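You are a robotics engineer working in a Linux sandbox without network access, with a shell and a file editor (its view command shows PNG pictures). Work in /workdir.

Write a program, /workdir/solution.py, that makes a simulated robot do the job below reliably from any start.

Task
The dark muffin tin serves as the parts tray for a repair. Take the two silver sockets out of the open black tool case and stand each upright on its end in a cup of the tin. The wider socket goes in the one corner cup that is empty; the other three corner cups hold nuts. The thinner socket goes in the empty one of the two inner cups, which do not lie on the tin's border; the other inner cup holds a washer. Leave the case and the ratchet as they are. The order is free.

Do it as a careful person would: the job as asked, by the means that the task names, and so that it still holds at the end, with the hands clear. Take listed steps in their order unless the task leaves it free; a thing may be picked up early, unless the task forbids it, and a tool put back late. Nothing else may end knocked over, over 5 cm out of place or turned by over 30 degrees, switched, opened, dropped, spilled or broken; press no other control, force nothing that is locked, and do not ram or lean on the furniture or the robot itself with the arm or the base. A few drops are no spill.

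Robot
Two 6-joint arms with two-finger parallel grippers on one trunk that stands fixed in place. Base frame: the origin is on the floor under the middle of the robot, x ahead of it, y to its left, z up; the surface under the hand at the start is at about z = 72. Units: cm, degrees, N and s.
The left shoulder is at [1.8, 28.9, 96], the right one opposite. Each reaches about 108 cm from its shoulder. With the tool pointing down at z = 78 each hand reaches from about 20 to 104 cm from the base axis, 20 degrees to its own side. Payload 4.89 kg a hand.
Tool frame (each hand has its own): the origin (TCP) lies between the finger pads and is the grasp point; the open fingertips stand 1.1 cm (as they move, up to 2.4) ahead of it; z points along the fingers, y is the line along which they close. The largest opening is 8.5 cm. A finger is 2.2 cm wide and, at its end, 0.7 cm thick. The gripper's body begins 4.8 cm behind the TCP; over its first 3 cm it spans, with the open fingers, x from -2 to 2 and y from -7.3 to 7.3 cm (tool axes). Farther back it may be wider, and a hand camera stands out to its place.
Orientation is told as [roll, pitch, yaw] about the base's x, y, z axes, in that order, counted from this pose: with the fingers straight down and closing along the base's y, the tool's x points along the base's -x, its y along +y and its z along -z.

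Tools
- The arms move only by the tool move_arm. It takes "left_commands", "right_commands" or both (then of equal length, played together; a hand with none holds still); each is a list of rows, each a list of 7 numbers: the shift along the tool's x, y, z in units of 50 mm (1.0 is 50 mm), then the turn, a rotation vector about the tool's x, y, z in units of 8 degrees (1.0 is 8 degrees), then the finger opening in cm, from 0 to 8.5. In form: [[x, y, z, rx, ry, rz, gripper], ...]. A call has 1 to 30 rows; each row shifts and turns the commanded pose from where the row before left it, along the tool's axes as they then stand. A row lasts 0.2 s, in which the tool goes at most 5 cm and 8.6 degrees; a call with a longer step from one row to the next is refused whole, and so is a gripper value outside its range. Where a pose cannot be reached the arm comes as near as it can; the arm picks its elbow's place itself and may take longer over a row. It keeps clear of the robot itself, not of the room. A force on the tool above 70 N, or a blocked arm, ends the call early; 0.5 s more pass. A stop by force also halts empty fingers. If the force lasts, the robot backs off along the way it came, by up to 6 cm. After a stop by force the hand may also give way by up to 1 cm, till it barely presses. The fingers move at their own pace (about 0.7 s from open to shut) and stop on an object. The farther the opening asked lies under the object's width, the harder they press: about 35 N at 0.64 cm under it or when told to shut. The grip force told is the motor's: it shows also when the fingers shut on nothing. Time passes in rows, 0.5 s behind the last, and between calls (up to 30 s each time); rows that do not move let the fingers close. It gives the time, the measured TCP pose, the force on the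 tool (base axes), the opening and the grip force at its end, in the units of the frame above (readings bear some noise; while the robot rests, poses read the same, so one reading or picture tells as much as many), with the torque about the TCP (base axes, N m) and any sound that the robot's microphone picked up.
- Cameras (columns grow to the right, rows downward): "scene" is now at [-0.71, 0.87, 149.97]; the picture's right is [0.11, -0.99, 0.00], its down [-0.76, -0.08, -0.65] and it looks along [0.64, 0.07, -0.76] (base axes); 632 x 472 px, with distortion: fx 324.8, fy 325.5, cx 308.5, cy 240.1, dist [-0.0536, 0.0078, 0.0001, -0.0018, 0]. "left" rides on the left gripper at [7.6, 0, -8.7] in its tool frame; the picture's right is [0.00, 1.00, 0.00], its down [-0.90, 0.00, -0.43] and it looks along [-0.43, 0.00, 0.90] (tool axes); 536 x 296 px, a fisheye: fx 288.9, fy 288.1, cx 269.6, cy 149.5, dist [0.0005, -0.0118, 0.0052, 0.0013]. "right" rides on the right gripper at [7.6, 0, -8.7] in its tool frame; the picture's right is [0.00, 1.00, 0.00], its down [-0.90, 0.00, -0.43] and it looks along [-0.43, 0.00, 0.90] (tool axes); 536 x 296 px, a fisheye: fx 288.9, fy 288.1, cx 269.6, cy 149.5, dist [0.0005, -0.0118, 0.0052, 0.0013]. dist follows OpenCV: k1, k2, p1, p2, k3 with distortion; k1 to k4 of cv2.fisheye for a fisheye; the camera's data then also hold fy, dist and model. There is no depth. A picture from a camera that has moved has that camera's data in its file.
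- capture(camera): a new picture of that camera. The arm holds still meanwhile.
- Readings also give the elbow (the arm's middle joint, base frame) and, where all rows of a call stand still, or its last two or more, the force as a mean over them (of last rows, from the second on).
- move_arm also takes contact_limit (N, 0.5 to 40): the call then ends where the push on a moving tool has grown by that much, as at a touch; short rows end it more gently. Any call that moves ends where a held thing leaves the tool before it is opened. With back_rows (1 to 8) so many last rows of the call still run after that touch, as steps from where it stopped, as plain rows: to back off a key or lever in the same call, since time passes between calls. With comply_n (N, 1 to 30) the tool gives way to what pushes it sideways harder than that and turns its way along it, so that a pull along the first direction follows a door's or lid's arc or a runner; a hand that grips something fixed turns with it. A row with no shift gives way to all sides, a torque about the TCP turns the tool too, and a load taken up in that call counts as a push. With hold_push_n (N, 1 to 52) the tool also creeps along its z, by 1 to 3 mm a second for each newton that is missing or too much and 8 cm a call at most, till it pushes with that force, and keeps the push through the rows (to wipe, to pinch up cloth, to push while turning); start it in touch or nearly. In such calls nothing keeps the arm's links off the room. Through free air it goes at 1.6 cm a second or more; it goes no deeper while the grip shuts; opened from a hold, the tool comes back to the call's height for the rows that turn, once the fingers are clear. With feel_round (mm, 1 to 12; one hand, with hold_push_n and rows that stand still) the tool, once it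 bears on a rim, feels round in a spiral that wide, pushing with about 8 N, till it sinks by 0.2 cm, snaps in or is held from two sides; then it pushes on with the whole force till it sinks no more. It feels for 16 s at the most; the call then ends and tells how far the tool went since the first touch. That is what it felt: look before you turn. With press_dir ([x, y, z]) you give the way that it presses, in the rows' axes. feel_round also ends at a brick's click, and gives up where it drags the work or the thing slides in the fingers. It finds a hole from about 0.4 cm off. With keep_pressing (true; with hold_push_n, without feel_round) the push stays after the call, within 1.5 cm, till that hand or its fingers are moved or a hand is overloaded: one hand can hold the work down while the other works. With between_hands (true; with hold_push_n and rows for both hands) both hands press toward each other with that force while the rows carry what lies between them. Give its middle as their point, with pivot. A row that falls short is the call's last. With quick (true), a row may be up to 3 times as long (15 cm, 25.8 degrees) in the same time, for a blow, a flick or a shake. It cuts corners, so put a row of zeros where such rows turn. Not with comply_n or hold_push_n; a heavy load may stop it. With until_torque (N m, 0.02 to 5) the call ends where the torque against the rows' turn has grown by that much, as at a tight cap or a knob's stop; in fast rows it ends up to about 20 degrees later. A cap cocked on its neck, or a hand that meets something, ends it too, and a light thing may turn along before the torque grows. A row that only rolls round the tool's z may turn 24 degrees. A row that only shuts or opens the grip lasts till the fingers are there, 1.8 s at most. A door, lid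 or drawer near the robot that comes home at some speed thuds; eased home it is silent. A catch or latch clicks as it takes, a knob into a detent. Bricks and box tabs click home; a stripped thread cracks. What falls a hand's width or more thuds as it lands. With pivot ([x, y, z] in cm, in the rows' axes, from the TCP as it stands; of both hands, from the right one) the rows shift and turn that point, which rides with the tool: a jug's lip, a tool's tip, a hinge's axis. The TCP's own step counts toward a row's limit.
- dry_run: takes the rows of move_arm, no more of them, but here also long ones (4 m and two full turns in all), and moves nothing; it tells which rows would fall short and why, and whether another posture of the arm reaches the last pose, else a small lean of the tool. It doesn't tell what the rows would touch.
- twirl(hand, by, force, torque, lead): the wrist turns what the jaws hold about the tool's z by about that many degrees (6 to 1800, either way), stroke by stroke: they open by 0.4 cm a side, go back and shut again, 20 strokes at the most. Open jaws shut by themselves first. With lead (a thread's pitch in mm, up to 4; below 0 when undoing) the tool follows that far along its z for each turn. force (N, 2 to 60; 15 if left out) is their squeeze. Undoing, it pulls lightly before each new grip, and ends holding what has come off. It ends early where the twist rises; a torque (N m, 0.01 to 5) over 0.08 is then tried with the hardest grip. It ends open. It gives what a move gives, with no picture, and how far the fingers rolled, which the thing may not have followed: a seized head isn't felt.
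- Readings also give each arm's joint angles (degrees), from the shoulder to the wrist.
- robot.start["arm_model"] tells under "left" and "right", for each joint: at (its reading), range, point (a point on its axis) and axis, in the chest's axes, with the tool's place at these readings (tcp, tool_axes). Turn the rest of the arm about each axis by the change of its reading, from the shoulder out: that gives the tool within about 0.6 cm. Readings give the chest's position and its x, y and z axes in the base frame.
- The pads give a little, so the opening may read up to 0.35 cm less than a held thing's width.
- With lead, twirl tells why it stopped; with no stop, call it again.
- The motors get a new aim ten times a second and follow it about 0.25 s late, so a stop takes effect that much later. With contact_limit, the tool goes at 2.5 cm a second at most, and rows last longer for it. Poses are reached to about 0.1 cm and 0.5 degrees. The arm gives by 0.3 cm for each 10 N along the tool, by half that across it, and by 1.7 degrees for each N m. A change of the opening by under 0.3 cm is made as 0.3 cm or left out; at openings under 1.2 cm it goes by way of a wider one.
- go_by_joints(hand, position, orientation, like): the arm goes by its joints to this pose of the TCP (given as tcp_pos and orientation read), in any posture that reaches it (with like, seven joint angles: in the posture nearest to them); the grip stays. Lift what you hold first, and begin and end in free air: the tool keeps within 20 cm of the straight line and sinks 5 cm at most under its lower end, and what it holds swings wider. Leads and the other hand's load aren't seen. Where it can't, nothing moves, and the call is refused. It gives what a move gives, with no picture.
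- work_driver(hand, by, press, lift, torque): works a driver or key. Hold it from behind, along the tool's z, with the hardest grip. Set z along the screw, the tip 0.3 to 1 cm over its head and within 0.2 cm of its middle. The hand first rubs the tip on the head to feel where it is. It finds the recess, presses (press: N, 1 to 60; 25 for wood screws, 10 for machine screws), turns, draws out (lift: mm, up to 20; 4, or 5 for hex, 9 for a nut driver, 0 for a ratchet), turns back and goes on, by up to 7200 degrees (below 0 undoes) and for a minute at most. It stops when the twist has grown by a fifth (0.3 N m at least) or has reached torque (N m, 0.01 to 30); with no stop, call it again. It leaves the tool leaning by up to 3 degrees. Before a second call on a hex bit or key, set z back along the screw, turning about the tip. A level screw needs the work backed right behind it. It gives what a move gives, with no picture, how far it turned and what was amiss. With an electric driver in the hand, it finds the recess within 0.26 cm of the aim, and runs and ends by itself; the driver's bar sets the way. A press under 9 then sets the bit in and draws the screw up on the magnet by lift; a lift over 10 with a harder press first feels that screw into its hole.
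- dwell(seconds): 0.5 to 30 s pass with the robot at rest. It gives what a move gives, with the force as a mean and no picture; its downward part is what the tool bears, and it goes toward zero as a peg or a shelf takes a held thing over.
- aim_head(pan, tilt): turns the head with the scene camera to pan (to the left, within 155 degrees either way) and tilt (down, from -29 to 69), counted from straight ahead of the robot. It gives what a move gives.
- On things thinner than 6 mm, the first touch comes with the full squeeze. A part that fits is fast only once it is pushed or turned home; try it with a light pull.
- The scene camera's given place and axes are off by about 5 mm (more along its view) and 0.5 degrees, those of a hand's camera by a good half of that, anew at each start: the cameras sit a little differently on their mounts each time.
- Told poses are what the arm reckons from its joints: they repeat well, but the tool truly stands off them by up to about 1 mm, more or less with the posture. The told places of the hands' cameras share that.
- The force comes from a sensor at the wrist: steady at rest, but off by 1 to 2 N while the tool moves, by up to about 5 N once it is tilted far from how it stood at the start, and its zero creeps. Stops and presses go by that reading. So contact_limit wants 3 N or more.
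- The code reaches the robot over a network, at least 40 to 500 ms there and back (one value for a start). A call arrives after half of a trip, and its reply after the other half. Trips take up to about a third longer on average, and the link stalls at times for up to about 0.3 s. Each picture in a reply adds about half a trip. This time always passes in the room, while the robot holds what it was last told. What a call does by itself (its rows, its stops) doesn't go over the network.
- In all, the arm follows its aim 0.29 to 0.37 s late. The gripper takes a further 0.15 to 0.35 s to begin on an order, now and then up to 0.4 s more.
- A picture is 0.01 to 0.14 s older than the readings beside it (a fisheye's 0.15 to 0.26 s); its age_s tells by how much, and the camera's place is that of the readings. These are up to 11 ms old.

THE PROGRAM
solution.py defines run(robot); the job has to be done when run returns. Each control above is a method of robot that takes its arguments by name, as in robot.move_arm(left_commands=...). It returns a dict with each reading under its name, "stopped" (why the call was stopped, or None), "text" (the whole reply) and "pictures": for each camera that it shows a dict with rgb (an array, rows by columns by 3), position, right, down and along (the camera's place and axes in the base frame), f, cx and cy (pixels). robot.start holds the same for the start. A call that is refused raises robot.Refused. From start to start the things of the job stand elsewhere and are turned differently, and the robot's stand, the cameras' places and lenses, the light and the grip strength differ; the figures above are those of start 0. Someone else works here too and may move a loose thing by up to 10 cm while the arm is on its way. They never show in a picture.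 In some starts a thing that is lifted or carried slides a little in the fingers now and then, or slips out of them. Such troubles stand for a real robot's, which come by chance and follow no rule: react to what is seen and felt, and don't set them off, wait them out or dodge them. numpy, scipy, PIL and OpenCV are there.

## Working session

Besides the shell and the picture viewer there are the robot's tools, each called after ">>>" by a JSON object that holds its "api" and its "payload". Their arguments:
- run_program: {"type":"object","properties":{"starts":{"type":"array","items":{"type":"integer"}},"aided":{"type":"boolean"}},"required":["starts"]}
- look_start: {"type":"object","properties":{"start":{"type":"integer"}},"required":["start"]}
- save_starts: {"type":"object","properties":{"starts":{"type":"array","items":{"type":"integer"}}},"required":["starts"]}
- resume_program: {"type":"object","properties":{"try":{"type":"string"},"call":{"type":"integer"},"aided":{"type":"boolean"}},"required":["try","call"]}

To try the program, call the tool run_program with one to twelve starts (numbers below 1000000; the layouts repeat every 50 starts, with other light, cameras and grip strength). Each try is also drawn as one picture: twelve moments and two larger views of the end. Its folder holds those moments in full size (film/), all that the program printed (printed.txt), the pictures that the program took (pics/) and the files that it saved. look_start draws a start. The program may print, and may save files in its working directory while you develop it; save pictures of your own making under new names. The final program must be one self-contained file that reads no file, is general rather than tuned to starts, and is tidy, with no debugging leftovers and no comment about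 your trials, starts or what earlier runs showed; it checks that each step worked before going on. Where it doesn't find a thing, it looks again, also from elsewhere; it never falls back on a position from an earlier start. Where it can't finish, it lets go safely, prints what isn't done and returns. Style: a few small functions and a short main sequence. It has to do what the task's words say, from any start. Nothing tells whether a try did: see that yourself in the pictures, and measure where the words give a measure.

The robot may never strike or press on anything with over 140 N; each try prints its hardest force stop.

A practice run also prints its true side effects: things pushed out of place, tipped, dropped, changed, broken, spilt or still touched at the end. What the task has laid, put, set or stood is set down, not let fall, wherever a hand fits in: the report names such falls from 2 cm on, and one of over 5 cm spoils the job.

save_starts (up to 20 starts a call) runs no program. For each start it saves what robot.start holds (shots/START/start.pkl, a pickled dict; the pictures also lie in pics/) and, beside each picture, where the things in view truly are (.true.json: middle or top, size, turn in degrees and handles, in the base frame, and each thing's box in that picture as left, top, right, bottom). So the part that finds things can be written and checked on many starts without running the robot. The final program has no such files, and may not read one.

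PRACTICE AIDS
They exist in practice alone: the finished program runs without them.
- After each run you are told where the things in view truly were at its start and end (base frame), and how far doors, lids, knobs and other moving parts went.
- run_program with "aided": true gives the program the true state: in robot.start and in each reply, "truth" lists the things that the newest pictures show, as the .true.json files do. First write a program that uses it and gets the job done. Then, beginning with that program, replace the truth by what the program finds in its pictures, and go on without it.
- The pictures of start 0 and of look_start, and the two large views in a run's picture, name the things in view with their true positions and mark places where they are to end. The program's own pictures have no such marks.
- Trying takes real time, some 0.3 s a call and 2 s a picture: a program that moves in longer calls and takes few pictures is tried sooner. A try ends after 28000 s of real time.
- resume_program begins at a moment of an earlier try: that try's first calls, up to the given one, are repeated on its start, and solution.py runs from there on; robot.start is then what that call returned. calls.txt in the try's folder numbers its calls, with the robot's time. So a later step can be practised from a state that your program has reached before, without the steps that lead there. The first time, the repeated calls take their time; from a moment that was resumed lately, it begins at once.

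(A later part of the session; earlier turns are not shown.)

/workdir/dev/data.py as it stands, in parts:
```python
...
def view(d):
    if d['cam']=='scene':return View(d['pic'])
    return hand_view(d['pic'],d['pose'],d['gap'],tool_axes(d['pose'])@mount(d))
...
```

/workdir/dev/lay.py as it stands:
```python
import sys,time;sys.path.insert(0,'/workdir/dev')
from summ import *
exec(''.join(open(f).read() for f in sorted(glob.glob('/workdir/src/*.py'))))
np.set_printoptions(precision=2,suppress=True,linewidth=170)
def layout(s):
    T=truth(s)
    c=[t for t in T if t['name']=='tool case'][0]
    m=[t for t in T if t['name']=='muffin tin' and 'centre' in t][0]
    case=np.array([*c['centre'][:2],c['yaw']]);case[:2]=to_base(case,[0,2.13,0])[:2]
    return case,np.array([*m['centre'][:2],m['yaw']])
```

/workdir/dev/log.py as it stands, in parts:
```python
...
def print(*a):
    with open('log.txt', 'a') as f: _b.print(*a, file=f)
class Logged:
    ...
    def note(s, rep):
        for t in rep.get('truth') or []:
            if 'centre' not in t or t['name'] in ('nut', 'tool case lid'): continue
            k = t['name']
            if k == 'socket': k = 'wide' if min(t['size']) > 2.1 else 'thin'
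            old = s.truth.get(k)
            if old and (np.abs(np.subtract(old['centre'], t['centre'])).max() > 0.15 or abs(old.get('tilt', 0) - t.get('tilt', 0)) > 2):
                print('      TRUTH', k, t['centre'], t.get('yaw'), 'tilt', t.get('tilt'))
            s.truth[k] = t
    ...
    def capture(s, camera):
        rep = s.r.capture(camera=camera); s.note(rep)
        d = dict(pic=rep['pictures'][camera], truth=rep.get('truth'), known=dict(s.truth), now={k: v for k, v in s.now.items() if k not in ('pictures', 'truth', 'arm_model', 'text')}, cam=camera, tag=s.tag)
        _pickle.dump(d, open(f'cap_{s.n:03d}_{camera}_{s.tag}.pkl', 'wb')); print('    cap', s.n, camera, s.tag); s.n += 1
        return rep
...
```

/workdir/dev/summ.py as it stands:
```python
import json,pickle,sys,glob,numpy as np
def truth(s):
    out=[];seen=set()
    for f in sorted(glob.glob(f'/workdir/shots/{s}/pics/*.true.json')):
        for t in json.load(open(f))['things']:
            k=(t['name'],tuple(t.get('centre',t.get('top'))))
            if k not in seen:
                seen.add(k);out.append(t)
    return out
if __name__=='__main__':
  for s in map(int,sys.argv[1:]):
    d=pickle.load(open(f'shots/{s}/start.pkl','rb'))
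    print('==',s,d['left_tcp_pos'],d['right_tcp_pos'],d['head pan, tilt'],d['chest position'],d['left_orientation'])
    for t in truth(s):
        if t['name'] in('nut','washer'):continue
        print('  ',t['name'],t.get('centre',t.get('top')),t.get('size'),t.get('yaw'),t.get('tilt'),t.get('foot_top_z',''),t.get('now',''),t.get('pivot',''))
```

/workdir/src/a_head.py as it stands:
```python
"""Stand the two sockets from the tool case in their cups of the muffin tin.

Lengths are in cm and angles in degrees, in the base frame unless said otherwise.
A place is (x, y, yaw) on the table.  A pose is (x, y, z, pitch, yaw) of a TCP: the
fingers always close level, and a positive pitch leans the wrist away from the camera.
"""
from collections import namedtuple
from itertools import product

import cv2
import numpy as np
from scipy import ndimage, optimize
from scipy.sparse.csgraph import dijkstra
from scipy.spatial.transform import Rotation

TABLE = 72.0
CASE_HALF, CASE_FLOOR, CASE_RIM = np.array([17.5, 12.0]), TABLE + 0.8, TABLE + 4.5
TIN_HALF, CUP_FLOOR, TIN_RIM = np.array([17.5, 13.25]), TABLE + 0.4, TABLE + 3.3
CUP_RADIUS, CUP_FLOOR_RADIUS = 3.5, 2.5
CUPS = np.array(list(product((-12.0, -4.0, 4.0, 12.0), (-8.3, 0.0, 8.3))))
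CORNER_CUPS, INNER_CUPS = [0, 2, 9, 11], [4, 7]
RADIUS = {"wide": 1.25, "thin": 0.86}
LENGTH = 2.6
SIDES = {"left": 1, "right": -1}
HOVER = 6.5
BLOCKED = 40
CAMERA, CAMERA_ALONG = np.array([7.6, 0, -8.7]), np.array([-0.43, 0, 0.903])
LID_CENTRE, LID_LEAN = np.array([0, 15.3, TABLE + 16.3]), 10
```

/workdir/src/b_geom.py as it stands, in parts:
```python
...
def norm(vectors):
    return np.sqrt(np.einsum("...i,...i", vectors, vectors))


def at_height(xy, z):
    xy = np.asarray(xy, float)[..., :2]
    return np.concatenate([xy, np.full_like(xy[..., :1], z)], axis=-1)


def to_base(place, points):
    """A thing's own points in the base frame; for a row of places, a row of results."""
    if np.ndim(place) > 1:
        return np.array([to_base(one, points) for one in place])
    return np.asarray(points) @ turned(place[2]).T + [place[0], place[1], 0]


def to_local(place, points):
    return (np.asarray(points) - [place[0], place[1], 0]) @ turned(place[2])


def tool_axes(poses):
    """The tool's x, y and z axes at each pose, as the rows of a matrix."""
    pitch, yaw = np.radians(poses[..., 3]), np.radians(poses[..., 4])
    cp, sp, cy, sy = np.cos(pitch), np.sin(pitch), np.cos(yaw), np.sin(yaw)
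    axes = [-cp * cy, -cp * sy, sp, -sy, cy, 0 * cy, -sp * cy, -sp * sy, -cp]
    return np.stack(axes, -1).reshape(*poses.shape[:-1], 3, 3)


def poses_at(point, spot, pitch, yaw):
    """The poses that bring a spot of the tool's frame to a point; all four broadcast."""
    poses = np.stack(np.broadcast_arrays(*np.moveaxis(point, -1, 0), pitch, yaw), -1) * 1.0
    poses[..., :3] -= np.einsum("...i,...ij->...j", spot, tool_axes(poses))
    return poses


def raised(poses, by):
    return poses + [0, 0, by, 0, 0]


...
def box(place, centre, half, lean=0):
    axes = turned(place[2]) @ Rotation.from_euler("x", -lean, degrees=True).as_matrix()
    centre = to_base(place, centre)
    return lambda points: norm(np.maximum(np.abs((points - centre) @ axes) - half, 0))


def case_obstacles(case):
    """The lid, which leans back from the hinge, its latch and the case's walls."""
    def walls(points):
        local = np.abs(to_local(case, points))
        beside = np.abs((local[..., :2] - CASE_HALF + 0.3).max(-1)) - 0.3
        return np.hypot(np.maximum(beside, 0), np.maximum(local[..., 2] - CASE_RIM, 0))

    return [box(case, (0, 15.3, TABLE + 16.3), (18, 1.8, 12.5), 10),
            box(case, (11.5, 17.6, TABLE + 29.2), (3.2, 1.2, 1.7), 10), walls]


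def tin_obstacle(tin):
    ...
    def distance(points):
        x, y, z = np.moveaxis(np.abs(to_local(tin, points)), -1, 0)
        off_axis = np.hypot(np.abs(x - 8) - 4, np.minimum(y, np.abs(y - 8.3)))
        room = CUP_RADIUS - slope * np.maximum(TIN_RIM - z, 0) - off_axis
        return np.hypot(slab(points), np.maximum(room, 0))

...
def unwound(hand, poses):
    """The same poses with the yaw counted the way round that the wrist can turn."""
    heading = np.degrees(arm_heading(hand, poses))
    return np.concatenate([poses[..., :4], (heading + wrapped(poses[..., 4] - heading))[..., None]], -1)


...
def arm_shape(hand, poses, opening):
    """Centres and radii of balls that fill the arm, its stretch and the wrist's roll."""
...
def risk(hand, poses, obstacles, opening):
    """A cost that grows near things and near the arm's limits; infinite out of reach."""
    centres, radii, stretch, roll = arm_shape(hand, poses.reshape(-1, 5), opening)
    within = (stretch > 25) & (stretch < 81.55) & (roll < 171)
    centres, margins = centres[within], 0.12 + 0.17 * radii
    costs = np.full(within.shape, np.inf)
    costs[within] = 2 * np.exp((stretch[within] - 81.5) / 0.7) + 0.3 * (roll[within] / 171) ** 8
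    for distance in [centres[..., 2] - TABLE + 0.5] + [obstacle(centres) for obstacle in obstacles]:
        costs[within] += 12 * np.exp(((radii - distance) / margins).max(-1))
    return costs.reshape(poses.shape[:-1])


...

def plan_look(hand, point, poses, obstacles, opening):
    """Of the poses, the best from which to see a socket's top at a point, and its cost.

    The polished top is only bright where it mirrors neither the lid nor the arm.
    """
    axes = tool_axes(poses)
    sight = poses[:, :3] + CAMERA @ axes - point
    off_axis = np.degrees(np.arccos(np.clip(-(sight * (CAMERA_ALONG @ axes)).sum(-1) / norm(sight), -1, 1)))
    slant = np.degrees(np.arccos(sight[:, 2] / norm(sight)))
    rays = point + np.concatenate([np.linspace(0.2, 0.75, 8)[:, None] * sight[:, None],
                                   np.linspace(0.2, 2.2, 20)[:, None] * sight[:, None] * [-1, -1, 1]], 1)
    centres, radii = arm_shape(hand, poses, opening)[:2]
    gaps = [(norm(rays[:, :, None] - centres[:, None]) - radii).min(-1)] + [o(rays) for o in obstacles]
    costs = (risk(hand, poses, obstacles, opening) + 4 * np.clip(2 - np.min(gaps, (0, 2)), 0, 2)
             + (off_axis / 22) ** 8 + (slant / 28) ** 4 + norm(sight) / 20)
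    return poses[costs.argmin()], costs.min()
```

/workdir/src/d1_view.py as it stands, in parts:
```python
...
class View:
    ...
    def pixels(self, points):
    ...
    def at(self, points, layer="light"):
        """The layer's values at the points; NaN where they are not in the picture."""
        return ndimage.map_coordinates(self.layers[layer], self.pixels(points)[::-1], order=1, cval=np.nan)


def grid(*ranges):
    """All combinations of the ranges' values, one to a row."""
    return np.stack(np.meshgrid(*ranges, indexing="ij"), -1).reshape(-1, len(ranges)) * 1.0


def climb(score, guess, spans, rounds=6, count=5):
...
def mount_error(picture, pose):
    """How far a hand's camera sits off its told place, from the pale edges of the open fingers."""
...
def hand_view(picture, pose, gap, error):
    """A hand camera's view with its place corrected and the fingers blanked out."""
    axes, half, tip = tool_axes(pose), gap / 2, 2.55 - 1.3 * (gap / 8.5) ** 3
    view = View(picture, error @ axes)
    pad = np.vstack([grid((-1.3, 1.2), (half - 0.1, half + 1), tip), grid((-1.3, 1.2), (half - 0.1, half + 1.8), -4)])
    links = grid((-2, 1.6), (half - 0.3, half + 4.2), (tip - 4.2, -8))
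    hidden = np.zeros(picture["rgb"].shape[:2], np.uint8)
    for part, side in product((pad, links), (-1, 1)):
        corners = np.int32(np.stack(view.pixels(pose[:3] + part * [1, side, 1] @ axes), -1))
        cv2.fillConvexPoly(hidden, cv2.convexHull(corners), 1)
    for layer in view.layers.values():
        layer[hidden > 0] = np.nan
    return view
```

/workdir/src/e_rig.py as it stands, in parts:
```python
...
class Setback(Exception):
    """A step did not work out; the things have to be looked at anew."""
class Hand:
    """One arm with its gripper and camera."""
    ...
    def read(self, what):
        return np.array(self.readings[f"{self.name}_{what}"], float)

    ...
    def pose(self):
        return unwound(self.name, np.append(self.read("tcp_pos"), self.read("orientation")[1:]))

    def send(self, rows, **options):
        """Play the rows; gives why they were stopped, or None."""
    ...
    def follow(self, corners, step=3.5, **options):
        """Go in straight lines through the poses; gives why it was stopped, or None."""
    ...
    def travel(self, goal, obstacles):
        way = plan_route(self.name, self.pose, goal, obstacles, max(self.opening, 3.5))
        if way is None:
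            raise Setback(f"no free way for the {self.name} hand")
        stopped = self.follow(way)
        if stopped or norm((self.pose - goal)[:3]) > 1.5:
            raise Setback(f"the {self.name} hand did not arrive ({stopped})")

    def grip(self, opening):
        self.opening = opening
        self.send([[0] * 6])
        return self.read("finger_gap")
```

View /workdir/dev/v.png

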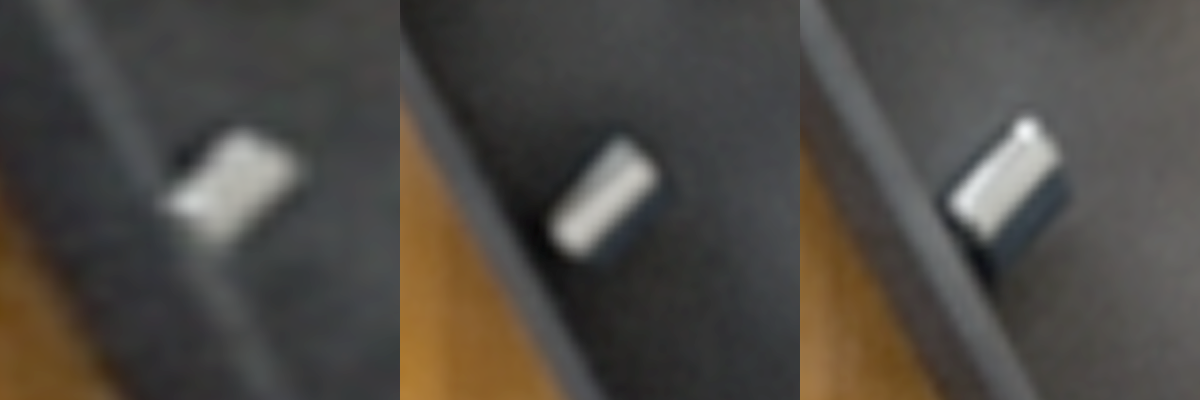

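```bash
cd /workdir && cp src/c_plan.py dev/c_plan_old.py && cat > src/c_plan.py <<'E'


# ---------------------------------------------------------------- choosing a grasp

Socket = namedtuple("Socket", "name centre axis")
Socket.__doc__ = "A socket's middle, and the yaw of its axis if it lies, None if it stands."
Grasps = namedtuple("Grasps", "pick put spot cost")
Grasps.__doc__ = "The pitch to take a socket and to set it down, its middle in the tool's frame, and a cost."
Transfer = namedtuple("Transfer", "cost hand width slack spot pick put")

YAWS = np.arange(-180.0, 180, 5)
SLACK, TIGHT_SLACK, RELEASE_SLACK = 1.4, 0.7, 0.5
REGRASP = 4


def downward(pitch):
    """The way down in the tool's frame."""
    return np.stack([-np.sin(np.radians(pitch)), 0 * pitch, np.cos(np.radians(pitch))], -1)


def tip_depth(pitch):
    return np.abs(downward(pitch)) @ [1.1, 0, 2.35]


def standing_grasps():
    """Holds on a standing socket: in the pads' middle or, for reach and in tight spots, at their edge."""
    pitch, x, z = np.vstack([grid(range(-30, 61, 5), 0, 1.5), grid((50, 55, 60), 0.5, 1.9),
                             grid((-10, 5, 20), (-0.6, 0.6), 2)]).T
    spot = np.stack([x, 0 * x, z], -1) + 0.6 * downward(pitch)
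    return Grasps(pitch, pitch, spot, ((pitch - 12) / 28) ** 2 + 7 * np.abs(x))


def lying_grasps(radius):
    """Holds that only carry a lying socket to where there is room to right it."""
    pitch, aside = grid(range(-20, 51, 10), (-0.8, 0, 0.8)).T
    level, down = downward(pitch - 90), downward(pitch)
    spot = (2 * level[:, 2] + aside)[:, None] * level + (tip_depth(pitch) - 0.7 * radius)[:, None] * down
    return Grasps(pitch, pitch, spot, (pitch / 25) ** 2 + 3 * np.abs(aside + pitch / 80))


def righting_grasps(radius):
    """Holds across a lying socket from which a quarter turn stands it up, the fingertips off the ground."""
    pick = np.concatenate([np.arange(-45.0, -20, 5), np.arange(45.0, 70, 5)])
    put = pick - 90 * np.sign(pick)
    spot = sum((tip_depth(pitch) + 0.2 - height)[:, None] * downward(pitch)
               for pitch, height in ((pick, radius), (put, LENGTH / 2)))
    return Grasps(pick, put, spot, 0 * pick)


def approaches(hand, spots, pitches, points, yaws, opening, obstacles):
    """By grasp, point and yaw, the risk of coming straight down there, and the pose."""
    poses = poses_at(np.reshape(points, (-1, 1, 3)), spots[:, None, None], pitches[:, None, None], yaws)
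    costs = risk(hand, poses, obstacles, opening)
    hopeful = costs < BLOCKED
    costs[hopeful] += risk(hand, raised(poses[hopeful], HOVER), obstacles, opening) / 2
    return np.where(hopeful, costs, np.inf), unwound(hand, poses)


def best_transfer(hand, socket, grasps, yaws, width, puts, obstacles):
    """The cheapest way to take the socket at one of the yaws and end with one of the puts."""
    put_costs, put_poses = puts[0].reshape(len(grasps.cost), -1), puts[1].reshape(len(grasps.cost), -1, 5)
    options = []
    for slack, extra in ((SLACK, 0), (TIGHT_SLACK, 3)):
        costs, poses = approaches(hand, grasps.spot, grasps.pick, socket.centre, yaws, width + slack, obstacles)
        twist = np.abs(poses[..., 4] - put_poses[:, :, None, 4])
        costs = costs + put_costs[:, :, None] + grasps.cost[:, None, None] + twist / 300 + extra
        grasp, put, pick = np.unravel_index(costs.argmin(), costs.shape)
        options.append(Transfer(costs.min(), hand, width, slack, grasps.spot[grasp],
                                poses[grasp, 0, pick], put_poses[grasp, put]))
    return min(options, key=lambda option: option.cost)


def plan_transfer(socket, cup, rests, obstacles):
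    """The best next move: into the cup, or else to a rest from where a better grasp can go on."""
    radius = RADIUS[socket.name]
    width, standing, righting = 2 * radius, standing_grasps(), righting_grasps(radius)

    def stand(hand, grasps):
        """The ways to stand the socket in the cup, which comes first, and on each rest."""
        targets = np.vstack([cup, at_height(rests, CASE_FLOOR + LENGTH / 2)])
        costs, poses = approaches(hand, grasps.spot, grasps.put, targets, YAWS, width + RELEASE_SLACK, obstacles)
        costs[:, 0] += (grasps.put[:, None] / 25) ** 4
        return costs, poses

    def options(grasps, yaws, width, puts, onward):
        return [best_transfer(hand, socket, grasps, yaws, width, (costs + onward, poses), obstacles)
                for hand, (costs, poses) in zip(SIDES, puts)]

    puts = [stand(hand, standing) for hand in SIDES]
    onward = REGRASP + np.min([costs.min(2) + (standing.cost + costs[:, 0].min(1))[:, None] for costs, _ in puts], (0, 1))
    onward = np.append(0, onward[1:])[:, None]
    if socket.axis is None:
        return min(options(standing, YAWS, width, puts, onward), key=lambda option: option.cost)

    across, lying, beds = socket.axis + np.array([0, 180]), lying_grasps(radius), at_height(rests, CASE_FLOOR + radius)
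    puts = [stand(hand, righting) for hand in SIDES]
    found = options(righting, across, width, puts, onward)
    onward = REGRASP + np.min([approaches(hand, righting.spot, righting.pick, beds, YAWS, width + SLACK, obstacles)[0]
                               + (costs + onward).min((1, 2), keepdims=True) for hand, (costs, _) in zip(SIDES, puts)], (0, 1))
    onward = np.minimum(onward, np.roll(onward, len(YAWS) // 2, 1))
    puts = [approaches(hand, lying.spot, lying.put, beds, YAWS, LENGTH + SLACK, obstacles) for hand in SIDES]
    found += options(lying, across, width, puts, onward)
    found += options(lying, across + 90, LENGTH, puts, np.roll(onward, len(YAWS) // 4, 1))
    return min(found, key=lambda option: option.cost)
E
python3 - <<'E'
s=open('/workdir/src/b_geom.py').read()
s=s.replace("""    for distance in [centres[..., 2] - TABLE + 0.5] + [obstacle(centres) for obstacle in obstacles]:
""","""    over_ground = np.where(radii > 1, centres[..., 2] - CASE_FLOOR, np.inf)
    for distance in [over_ground] + [obstacle(centres) for obstacle in obstacles]:
""")
open('/workdir/src/b_geom.py','w').write(s)
E
cat > dev/plantest.py <<'E'
exec(open('dev/lay.py').read())
rng=np.random.default_rng(1)
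def target(p):return p.put[:3]+p.spot@tool_axes(p.put)
for s in map(int,sys.argv[2:]):
    case,tin=layout(s)
    obs=case_obstacles(case)+[tin_obstacle(tin),box(case,(0,-4,74.4),(10,1.7,1.6))]
    rests=to_base(case,grid(np.linspace(-13.5,13.5,7),(-8,0,4),74.1))
    rests=rests[np.min([o(rests) for o in obs],0)>2.2]
    for name,sk,cup in(('wide',(13.1,6),(-12,-8.3)),('thin',(-5.9,6),(-4,0))):
        S=Socket(name,to_base(case,[*sk,74.1]),None);cup=to_base(tin,[*cup,73.7])
        if sys.argv[1]=='l':
            if rng.random()<.6:S=Socket(name,to_base(case,[rng.uniform(-15.5,15.5),rng.uniform(0,10),72.8+RADIUS[name]]),rng.uniform(0,180))
            else:S=Socket(name,to_base(tin,[*(CUPS[rng.integers(8)]+rng.uniform(-.8,.8,2)),72.4+RADIUS[name]]),rng.uniform(0,180))
        line=f'{s} {name} {to_local(case,S.centre)} {len(rests)}'
        for k in range(4):
            t0=time.time();p=plan_transfer(S,cup,rests,obs);t1=time.time()
            line+=f' | {p.hand} c{p.cost:.1f} w{p.width}+{p.slack} p{p.pick[3]:.0f}>{p.put[3]:.0f} y{p.pick[4]:.0f}>{p.put[4]:.0f} ({t1-t0:.1f}s)'
            c=target(p)
            if norm(c-cup)<.1 or p.cost==np.inf:break
            S=Socket(name,c,None if S.axis is None or p.pick[3]!=p.put[3] else S.axis+p.put[4]-p.pick[4]);line+=str(to_local(case,c)[:2])
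        print(line)
E
python3 dev/plantest.py s 0 2 12 26 28 > /tmp/a.txt & /usr/bin/time -v python3 dev/plantest.py l 0 2 4 8 12 14 24 26 28 2>&1 | egrep "^[0-9]|Maximum res|Error|line"; wait; cat /tmp/a.txt
```

```text
bash: line 230: /usr/bin/time: No such file or directory
0 wide [13.1  6.  74.1] 21 | left c3.4 w2.5+1.4 p-15>-15 y-110>35 (2.9s)
0 thin [-5.9  6.  74.1] 21 | left c4.4 w1.72+1.4 p25>25 y-185>-205 (2.6s)
2 wide [13.1  6.  74.1] 21 | right c9.4 w2.5+1.4 p45>45 y-140>-60 (2.1s)[-9.  4.] | right c0.9 w2.5+1.4 p10>10 y-30>-30 (2.4s)
2 thin [-5.9  6.  74.1] 21 | right c0.7 w1.72+1.4 p-5>-5 y70>70 (2.1s)
12 wide [13.1  6.  74.1] 21 | left c4.4 w2.5+1.4 p-20>-20 y-140>-40 (2.7s)
12 thin [-5.9  6.  74.1] 21 | left c9.4 w1.72+1.4 p20>20 y35>-45 (2.5s)[13.5 -8. ] | right c4.8 w1.72+1.4 p25>25 y140>140 (2.5s)
26 wide [13.1  6.  74.1] 21 | left c10.7 w2.5+1.4 p20>20 y30>-55 (2.5s)[13.5 -8. ] | right c9.2 w2.5+0.7 p25>25 y125>160 (2.5s)
26 thin [-5.9  6.  74.1] 21 | left c9.8 w1.72+1.4 p25>25 y50>-55 (2.3s)[13.5 -8. ] | right c4.9 w1.72+1.4 p25>25 y120>120 (2.3s)
28 wide [13.1  6.  74.1] 21 | left c51.1 w2.5+1.4 p55>55 y-150>-180 (1.5s)[0. 4.] | right c1.8 w2.5+1.4 p20>20 y-125>-125 (1.8s)
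28 thin [-5.9  6.  74.1] 21 | right c1.1 w1.72+1.4 p-10>-10 y40>40 (2.0s)
```

```bash
cd /workdir && python3 dev/plantest.py l 0 2 4 8 12 > /tmp/a.txt & cd /workdir; python3 dev/plantest.py l 1 14 24 26 28 ; wait; cat /tmp/a.txt
```

```text
1 wide [13.96  1.44 74.05] 21 | left c12.8 w2.6+1.4 p-10>-10 y-99>-0 (3.8s)[4.5 4. ] | left c6.9 w2.5+1.4 p-40>50 y-90>-110 (3.6s)[-13.5   4. ] | left c1.0 w2.5+1.4 p10>10 y-125>-125 (2.0s)
1 thin [-2.38  8.28 73.66] 21 | left c12.0 w2.6+1.4 p-20>-20 y-16>-0 (3.9s)[4.5 4. ] | left c6.9 w1.72+1.4 p-40>50 y-90>90 (4.0s)[9. 4.] | right c1.1 w1.72+1.4 p20>20 y-130>-130 (2.0s)
14 wide [-14.65   7.54  74.05] 21 | left cinf w2.5+1.4 p-45>45 y97>-180 (3.5s)
14 thin [ 8.94  3.03 73.66] 21 | left c10.8 w1.72+1.4 p45>-45 y82>5 (3.7s)[-4.5  4. ] | left c0.7 w1.72+1.4 p15>15 y130>105 (1.9s)
24 wide [-3.    2.03 74.05] 21 | left c12.9 w2.6+1.4 p0>0 y-43>-80 (5.7s)[-4.5  4. ] | left c8.7 w2.5+1.4 p-40>50 y10>25 (5.7s)[13.5  4. ] | right c3.7 w2.5+1.4 p15>15 y-130>-130 (3.1s)
24 thin [-8.35 25.54 73.26] 21 | right c52.5 w2.6+0.7 p40>40 y-97>115 (5.7s)[9. 4.] | left c8.8 w1.72+1.4 p-40>50 y-155>25 (5.8s)[13.5  4. ] | right c3.4 w1.72+1.4 p-20>-20 y15>20 (2.8s)
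26 wide [-10.05  28.84  73.65] 21 | right c36.7 w2.5+0.7 p30>30 y-151>125 (5.1s)[13.5 -8. ] | left c15.0 w2.5+1.4 p-35>55 y125>5 (5.3s)[13.5  4. ] | right c8.4 w2.5+1.4 p-20>-20 y30>30 (2.8s)
26 thin [ 4.82 38.32 73.26] 21 | right c39.6 w1.72+0.7 p-20>-20 y140>30 (5.5s)[13.5  4. ] | left c12.8 w1.72+1.4 p50>-40 y30>125 (5.2s)[13.5 -8. ] | right c4.9 w1.72+1.4 p25>25 y120>120 (2.7s)
28 wide [ -0.91 -37.46  73.65] 21 | left cinf w2.5+1.4 p-45>45 y95>-180 (3.8s)
28 thin [-13.57   6.41  73.66] 21 | right c19.0 w2.6+1.4 p-10>-10 y63>85 (4.9s)[-9.  4.] | right c7.4 w1.72+1.4 p-40>50 y-5>-55 (4.7s)[-13.5   4. ] | right c0.3 w1.72+1.4 p10>10 y-40>-40 (2.7s)
0 wide [13.96  1.44 74.05] 21 | left c15.2 w2.5+1.4 p10>10 y-9>55 (5.2s)[13.5  4. ] | left c8.5 w2.5+1.4 p50>-40 y55>20 (4.9s)[-4.5  4. ] | left c2.8 w2.5+1.4 p-15>-15 y0>35 (2.6s)
0 thin [-2.38  8.28 73.66] 21 | left c7.1 w1.72+1.4 p50>-40 y74>-145 (5.4s)[13.5  4. ] | right c1.0 w1.72+1.4 p-5>-5 y25>25 (2.6s)
2 wide [-14.65   7.54  74.05] 21 | left cinf w2.5+1.4 p-45>45 y97>-180 (4.3s)
2 thin [ 8.94  3.03 73.66] 21 | right c12.0 w1.72+1.4 p45>-45 y-98>15 (4.1s)[-9.  4.] | right c0.2 w1.72+1.4 p10>10 y-30>-30 (2.3s)
4 wide [-3.    2.03 74.05] 21 | left c14.4 w2.5+1.4 p-30>60 y-133>75 (5.2s)[-4.5  4. ] | right c1.2 w2.5+1.4 p15>15 y-20>-20 (2.7s)
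4 thin [-34.03   8.3   73.26] 21 | right c11.2 w1.72+1.4 p-40>50 y-7>-75 (5.5s)[-4.5  4. ] | right c0.5 w1.72+1.4 p15>15 y-20>-20 (2.8s)
8 wide [27.87 -2.16 73.65] 21 | right c23.6 w2.5+0.7 p30>30 y-151>-140 (3.2s)[4.5 4. ] | left c9.4 w2.5+1.4 p-35>55 y40>95 (3.3s)[-0.  4.] | left c1.5 w2.5+1.4 p15>15 y135>100 (1.7s)
8 thin [ 36.56 -17.5   73.26] 21 | right c25.7 w1.72+0.7 p-20>-20 y140>15 (3.3s)[9. 4.] | left c8.3 w1.72+1.4 p-35>55 y15>100 (3.3s)[9. 4.] | right c1.9 w1.72+1.4 p20>20 y-145>-130 (1.6s)
12 wide [ 7.63 38.58 73.65] 21 | left cinf w2.5+1.4 p-45>45 y95>-180 (4.8s)
12 thin [-13.57   6.41  73.66] 21 | left c12.9 w1.72+1.4 p50>-40 y153>135 (5.0s)[13.5 -8. ] | right c4.8 w1.72+1.4 p25>25 y140>140 (2.6s)
```

```bash
cd /workdir && python3 - <<'E'
s=open('src/b_geom.py').read()
a=s.index('def plan_look')
s=s[:a]+'''def plan_look(hand, points, poses, obstacles, opening):
    """The cost of the best of the poses from which to see polished things at the points, and that pose.

    A polished top is only bright where it mirrors neither the lid nor the arm.
    """
    axes, (centres, radii, *_) = tool_axes(poses), arm_shape(hand, poses, opening)
    costs = risk(hand, poses, obstacles, opening)
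    for point in points:
        sight = poses[:, :3] + CAMERA @ axes - point
        right, down, along = np.einsum("nij,nj->in", CAMERA_AXES @ axes, -sight)
        off_axis = np.degrees(np.arctan2(np.hypot(right / 1.8, down), along))
        slant = np.degrees(np.arccos(sight[:, 2] / norm(sight)))
        rays = point + np.concatenate([np.linspace(0.2, 0.75, 10)[:, None] * sight[:, None],
                                       np.linspace(0.2, 2.2, 20)[:, None] * sight[:, None] * [-1, -1, 1]], 1)
        gaps = [(norm(rays[:, :, None] - centres[:, None]) - radii).min(-1)] + [o(rays) for o in obstacles]
        costs += (4 * np.clip(2 - np.min(gaps, (0, 2)), 0, 2) + np.minimum((off_axis / 22) ** 8, 40)
                  + (slant / 28) ** 4 + norm(sight) / 20) / len(points)
    return costs.min(), poses[costs.argmin()]
'''
s=s.replace("box(case, (0, 15.3, TABLE + 16.3), (18, 1.8, 12.5), 10)","box(case, LID_CENTRE, (18, 1.8, 12.5), LID_LEAN)").replace("(3.2, 1.2, 1.7), 10)","(3.2, 1.2, 1.7), LID_LEAN)").replace("np.abs(y - 8.3)","np.abs(y - 8.33)")
open('src/b_geom.py','w').write(s)
s=open('src/a_head.py').read()
s=s.replace("CAMERA, CAMERA_ALONG = np.array([7.6, 0, -8.7]), np.array([-0.43, 0, 0.903])","CAMERA, CAMERA_AXES = np.array([7.6, 0, -8.7]), np.array([[0, 1, 0], [-0.903, 0, -0.43], [-0.43, 0, 0.903]])").replace("(-8.3, 0.0, 8.3)","(-8.33, 0.0, 8.33)")
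open('src/a_head.py','w').write(s)
s=open('src/d1_view.py').read()
s=s.replace('''order=1, cval=np.nan)
''','''order=1, cval=np.nan)

    def blank_out(self, corners):
        """Take what lies behind a convex thing for unseen."""
        hull = cv2.convexHull(np.int32(np.stack(self.pixels(corners), -1)))
        for layer in self.layers.values():
            cv2.fillConvexPoly(layer, hull, np.nan)
''')
a=s.index('    hidden = np.zeros(picture')
s=s[:a]+'''    for part, side in product((pad, links), (-1, 1)):
        view.blank_out(pose[:3] + part * [1, side, 1] @ axes)
    return view
'''
open('src/d1_view.py','w').write(s)
s=open('src/e_rig.py').read()
s=s.replace('''8.5)

''','''8.5)
        self.mount_error = mount_error(robot.start["pictures"][name], self.pose)

''',1)
s+='''
    def look(self, reply=None):
        reply = reply or self.robot.capture(camera=self.name)
        return hand_view(reply["pictures"][self.name], self.pose, self.read("finger_gap"), self.mount_error)
'''
open('src/e_rig.py','w').write(s)
s=open('dev/log.py').read()
s=s.replace("t['name'] in ('nut', 'tool case lid')","t['name'] not in ('socket', 'tool case', 'muffin tin', 'ratchet', 'washer')")
open('dev/log.py','w').write(s)
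E
cat > dev/drop.py <<'E'

def run(robot):
    robot = Logged(robot)
    hands = {n: Hand(robot, n) for n in SIDES}
    rng = np.random.default_rng(int(robot.start['left_tcp_pos'][0] * 100))
    PARK = {n: np.array([42, 55 * s, 114, 0, 0.]) for n, s in SIDES.items()}
    def cap(c, tag):
        robot.tag = tag; robot.capture(c)
    robot.aim_head(pan=0, tilt=45)
    for n, h in hands.items():
        p = h.pose; p[2] = 114
        h.follow([p, PARK[n]])
    cap('scene', 'first')
    def world():
        T = robot.truth
        case = np.array([*T['tool case']['centre'][:2], T['tool case']['yaw']]); case[:2] = to_base(case, [0, 2.13, 0])[:2]
        tin = np.array([*T['muffin tin']['centre'][:2], T['muffin tin']['yaw']])
        return case, tin, case_obstacles(case) + [tin_obstacle(tin), box(case, (0, -4, 74.4), (10, 1.7, 1.6))]
    def use(n):
        o = hands['left' if n == 'right' else 'right']
        if norm((o.pose - PARK[o.name])[:3]) > 2: o.travel(PARK[o.name], world()[2])
        return hands[n]
    def overlook(points):
        obs = world()[2]
        poses = rng.uniform([-25, -25, 104, -15, -100], [15, 25, 116, 35, 100], (800, 5)) + [*points.mean(0)[:2], 0, 0, 0]
        (cost, pose), n = min(((plan_look(n, points, poses, obs, 8.5), n) for n in SIDES), key=lambda o: o[0][0])
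        print('overlook', n, pose, cost)
        h = use(n); h.travel(pose, obs); h.grip(8.5); cap(n, 'survey')
    def look(h, c, pose, tag):
        obs = world()[2]
        near = pose + rng.uniform([-10, -10, 7, -10, -10], [10, 10, 14, 10, 10], (500, 5))
        near[:, 3] -= pose[3] * rng.uniform(0, 1, 500) * (abs(pose[3]) > 30)
        cost, q = plan_look(h.name, [c + [0, 0, 1.3]], near, obs, h.opening); print('look', q - pose, cost)
        h.travel(q, obs); cap(h.name, tag)
    def socket(name):
        t = robot.truth[name]
        return Socket(name, np.array(t['centre']), t['yaw'] + 90 if 40 < t['tilt'] < 140 else None)
    def survey():
        case, tin, obs = world()
        overlook(to_base(case, grid((-13, 0, 13), (-7, 7), 75.4)))
        overlook(to_base(tin, at_height(CUPS[CORNER_CUPS + INNER_CUPS], 73)))
    survey()
    for name, cupl, where in (('wide', (-12, -8.33), 0), ('thin', (-4, 0), 1), ('wide', (-12, -8.33), 1), ('thin', (-4, 0), 2)):
        dropped = False
        for k in range(5):
          try:
            case, tin, obs = world()
            S = socket(name)
            if S.centre[2] < 70: break
            o = robot.truth.get('thin' if name == 'wide' else 'wide')
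            obs = obs + [box([*o['centre'][:2], 0], (0, 0, o['centre'][2]), (1, 1, 1.3))]
            rests = to_base(case, grid(np.linspace(-13.5, 13.5, 7), (-8, 0, 4), 74.1))
            rests = rests[np.min([o(rests) for o in obs], 0) > 2.2]
            cup = to_base(tin, [*cupl, 73.7])
            if dropped and S.axis is None and abs(S.centre[2] - 74.1) < 0.15: break
            p = plan_transfer(S, cup, rests, obs)
            print('PLAN', S, p)
            if p.cost == np.inf:
                h = use('right' if S.centre[1] < 0 else 'left'); look(h, S.centre, np.array([*S.centre + [0, 0, 2], 10, 0]), 'look' + name)
                h.travel(PARK[h.name], obs); break
            h = use(p.hand)
            h.opening = p.width + p.slack
            look(h, S.centre, p.pick, 'look' + name)
            h.travel(raised(p.pick, HOVER), obs)
            if norm(socket(name).centre - S.centre) > .3: raise Setback('moved')
            if h.follow([p.pick], step=0.5, contact_limit=6):
                h.follow([raised(p.pick, HOVER)]); raise Setback('touch')
            if h.grip(p.width - 0.7) < p.width - 0.45:
                h.follow([raised(p.pick, HOVER)]); raise Setback('missed')
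            h.follow([raised(p.pick, HOVER)], step=1)
            if not dropped:
                xy = [to_base(case, [rng.uniform(-10, 10), rng.uniform(0, 4), 0])[:2], to_base(tin, [rng.uniform(-12, 0), rng.uniform(-8, 3), 0])[:2], (case[:2] + tin[:2]) / 2 + [0, 2]][where]
                q = np.array([*xy, rng.uniform(82, 85), np.clip(p.pick[3], -10, 20), p.pick[4]])
                qs = q + grid(0, 0, 0, (-20, 0, 20), range(-180, 180, 15)); q = qs[risk(h.name, qs, obs, 4).argmin()]
                h.travel(q, obs); h.grip(4); h.send([[0] * 6] * 10); dropped = True; print('DROP'); cap(h.name, 'drop'); survey(); continue
            h.travel(raised(p.put, HOVER), obs); cap(h.name, 'over' + name)
            if h.read("finger_gap") < p.width - 0.45: raise Setback('lost')
            h.follow([raised(p.put, 0.6)], step=0.5, contact_limit=4) or h.follow([raised(p.put, -0.4)], step=0.15, contact_limit=3)
            print('put error', h.pose - p.put)
            h.grip(p.width + RELEASE_SLACK)
            h.follow([raised(p.put, HOVER)], step=1.5); look(h, p.put[:3] + p.spot @ tool_axes(p.put), p.put, 'after' + name)
          except Setback as e:
            print('SETBACK', e); cap(h.name, 'setback'); survey()
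E
cat src/*.py dev/log.py dev/drop.py > solution.py && python3 -c "import solution"
```

```text
(no output)
```

>>> {"api": "run_program", "payload": {"starts": [2,22,31], "aided": true}}

```text
start 2: the program ran to its end; ended at 576 s after 225 calls; force stops 0; side effects: none; picture: runs/007_start2/film.png
truly, at the start (base frame, cm): socket middle [95.6, 16.2, 74.1], turned 3.0 degrees; muffin tin top [66.7, -17.0, 72.4], turned -90.0 degrees; socket middle [76.6, 15.3, 74.1], turned 3.0 degrees; muffin tin top [75.0, -25.0, 72.4], turned -90.0 degrees; tool case middle [82.9, 7.5, 74.2], turned 3.0 degrees; ratchet middle [83.0, 5.6, 74.4], turned 3.0 degrees; nut middle [66.7, -41.0, 72.8], turned -90.0 degrees; muffin tin middle [75.0, -29.0, 73.6], turned -90.0 degrees; washer middle [75.0, -33.0, 72.5], turned -90.0 degrees; tool case lid middle [82.1, 24.9, 88.3], turned to 100.0 degrees (shut 0.0, open 100.0); nut middle [83.3, -41.0, 72.8], turned -90.0 degrees; nut middle [83.3, -17.0, 72.8], turned -90.0 degrees; poker set box middle [105.0, -30.5, 81.6], turned -88.0 degrees; photo frames box middle [105.0, -30.5, 77.1], turned -92.0 degrees
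truly, at the end (base frame, cm): socket middle [69.1, 12.9, 74.1], turned 118.0 degrees; muffin tin top [66.7, -17.0, 72.4], turned -90.0 degrees; socket middle [74.6, -17.9, 73.2], turned 83.0 degrees; muffin tin top [75.0, -25.0, 72.4], turned -90.0 degrees; tool case middle [82.9, 7.5, 74.2], turned 3.0 degrees; ratchet middle [83.0, 5.6, 74.4], turned 3.0 degrees; muffin tin middle [75.0, -29.0, 73.6], turned -90.0 degrees; washer middle [75.0, -33.0, 72.5], turned -90.0 degrees; nut middle [66.7, -41.0, 72.8], turned -90.0 degrees; nut middle [83.3, -41.0, 72.8], turned -90.0 degrees; nut middle [83.3, -17.0, 72.8], turned -90.0 degrees; poker set box middle [105.0, -30.5, 81.6], turned -88.0 degrees
truly, parts that move: tool case lid turns from 0 (shut) to 100 (open) degrees: 100 at the start, 100 to 100 on the way, 100 at the end; test page button slides from 0 (shut) to 2 (open) mm: -0 at the start, -0 to -0 on the way, -0 at the end; paper tray slides from 0 (shut) to 225 (open) mm: 0 at the start, 0 to 0 on the way, 0 at the end

start 22: the program ran to its end; ended at 593 s after 210 calls; force stops 0; side effects: none; picture: runs/007_start22/film.png
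truly, at the start (base frame, cm): socket middle [76.2, -0.1, 74.1], turned -105.0 degrees; muffin tin top [61.7, -17.0, 72.4], turned -90.0 degrees; socket middle [81.0, 18.3, 74.1], turned -105.0 degrees; muffin tin top [70.0, -25.0, 72.4], turned -90.0 degrees; tool case middle [71.6, 14.6, 74.2], turned -105.0 degrees; ratchet middle [69.8, 15.1, 74.4], turned -105.0 degrees; muffin tin middle [70.0, -29.0, 73.6], turned -90.0 degrees; washer middle [70.0, -33.0, 72.5], turned -90.0 degrees; nut middle [61.7, -41.0, 72.8], turned -90.0 degrees; nut middle [78.3, -17.0, 72.8], turned -90.0 degrees; tool case lid middle [88.5, 10.2, 88.3], turned to 100.0 degrees (shut 0.0, open 100.0); nut middle [78.3, -41.0, 72.8], turned -90.0 degrees
truly, at the end (base frame, cm): socket middle [69.2, -25.3, 73.6], turned -134.0 degrees; muffin tin top [61.5, -17.3, 72.4], turned -90.0 degrees; socket middle [71.3, 1.8, 74.1], turned 169.0 degrees; muffin tin top [69.9, -25.3, 72.4], turned -90.0 degrees; tool case middle [71.6, 14.6, 74.2], turned -105.0 degrees; ratchet middle [69.8, 15.1, 74.4], turned -105.0 degrees; muffin tin middle [69.9, -29.3, 73.6], turned -90.0 degrees; nut middle [61.6, -41.3, 72.8], turned -90.0 degrees; washer middle [69.9, -33.3, 72.5], turned -90.0 degrees
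truly, parts that move: tool case lid turns from 0 (shut) to 100 (open) degrees: 100 at the start, 100 to 100 on the way, 100 at the end; test page button slides from 0 (shut) to 2 (open) mm: -0 at the start, -0 to -0 on the way, -0 at the end; paper tray slides from 0 (shut) to 225 (open) mm: 0 at the start, 0 to 0 on the way, 0 at the end; scanner lid turns from 0 (shut) to 80 (open) degrees: -0 at the start, -0 to -0 on the way, -0 at the end

start 31: the program ran to its end; ended at 689 s after 232 calls; force stops 0; side effects: none; picture: runs/007_start31/film.png
truly, at the start (base frame, cm): socket middle [74.0, 25.3, 74.1], turned 78.0 degrees; muffin tin top [66.7, -17.0, 72.4], turned -90.0 degrees; socket middle [69.9, 6.7, 74.1], turned 78.0 degrees; muffin tin top [75.0, -25.0, 72.4], turned -90.0 degrees; tool case middle [79.1, 10.7, 74.2], turned 78.0 degrees; ratchet middle [80.9, 10.3, 74.4], turned 78.0 degrees; nut middle [66.7, -41.0, 72.8], turned -90.0 degrees; muffin tin middle [75.0, -29.0, 73.6], turned -90.0 degrees; washer middle [75.0, -33.0, 72.5], turned -90.0 degrees; printer cable middle [72.7, 54.3, 72.3]; nut middle [83.3, -41.0, 72.8], turned -90.0 degrees; nut middle [83.3, -17.0, 72.8], turned -90.0 degrees
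truly, at the end (base frame, cm): socket middle [74.1, -2.3, 74.1], turned -87.0 degrees; muffin tin top [66.7, -17.0, 72.4], turned -90.0 degrees; socket middle [75.0, -25.0, 73.7], turned -100.0 degrees; muffin tin top [75.0, -25.0, 72.4], turned -90.0 degrees; tool case middle [79.1, 10.7, 74.2], turned 78.0 degrees; ratchet middle [80.9, 10.3, 74.4], turned 78.0 degrees; muffin tin middle [75.0, -29.0, 73.6], turned -90.0 degrees; washer middle [75.0, -33.0, 72.5], turned -90.0 degrees; nut middle [83.4, -17.0, 72.8], turned -90.0 degrees; nut middle [66.7, -41.0, 72.8], turned -90.0 degrees; tool case lid middle [62.0, 14.5, 88.3], turned to 100.0 degrees (shut 0.0, open 100.0); nut middle [83.3, -41.0, 72.8], turned -90.0 degrees
truly, parts that move: tool case lid turns from 0 (shut) to 100 (open) degrees: 100 at the start, 100 to 100 on the way, 100 at the end; test page button slides from 0 (shut) to 2 (open) mm: -0 at the start, -0 to -0 on the way, -0 at the end; paper tray slides from 0 (shut) to 225 (open) mm: 0 at the start, 0 to 0 on the way, 0 at the end; copy button slides from 0 (shut) to 2 (open) mm: -0 at the start, -0 to -0 on the way, -0 at the end; scanner lid turns from 0 (shut) to 80 (open) degrees: -0 at the start, -0 to -0 on the way, -0 at the end
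```

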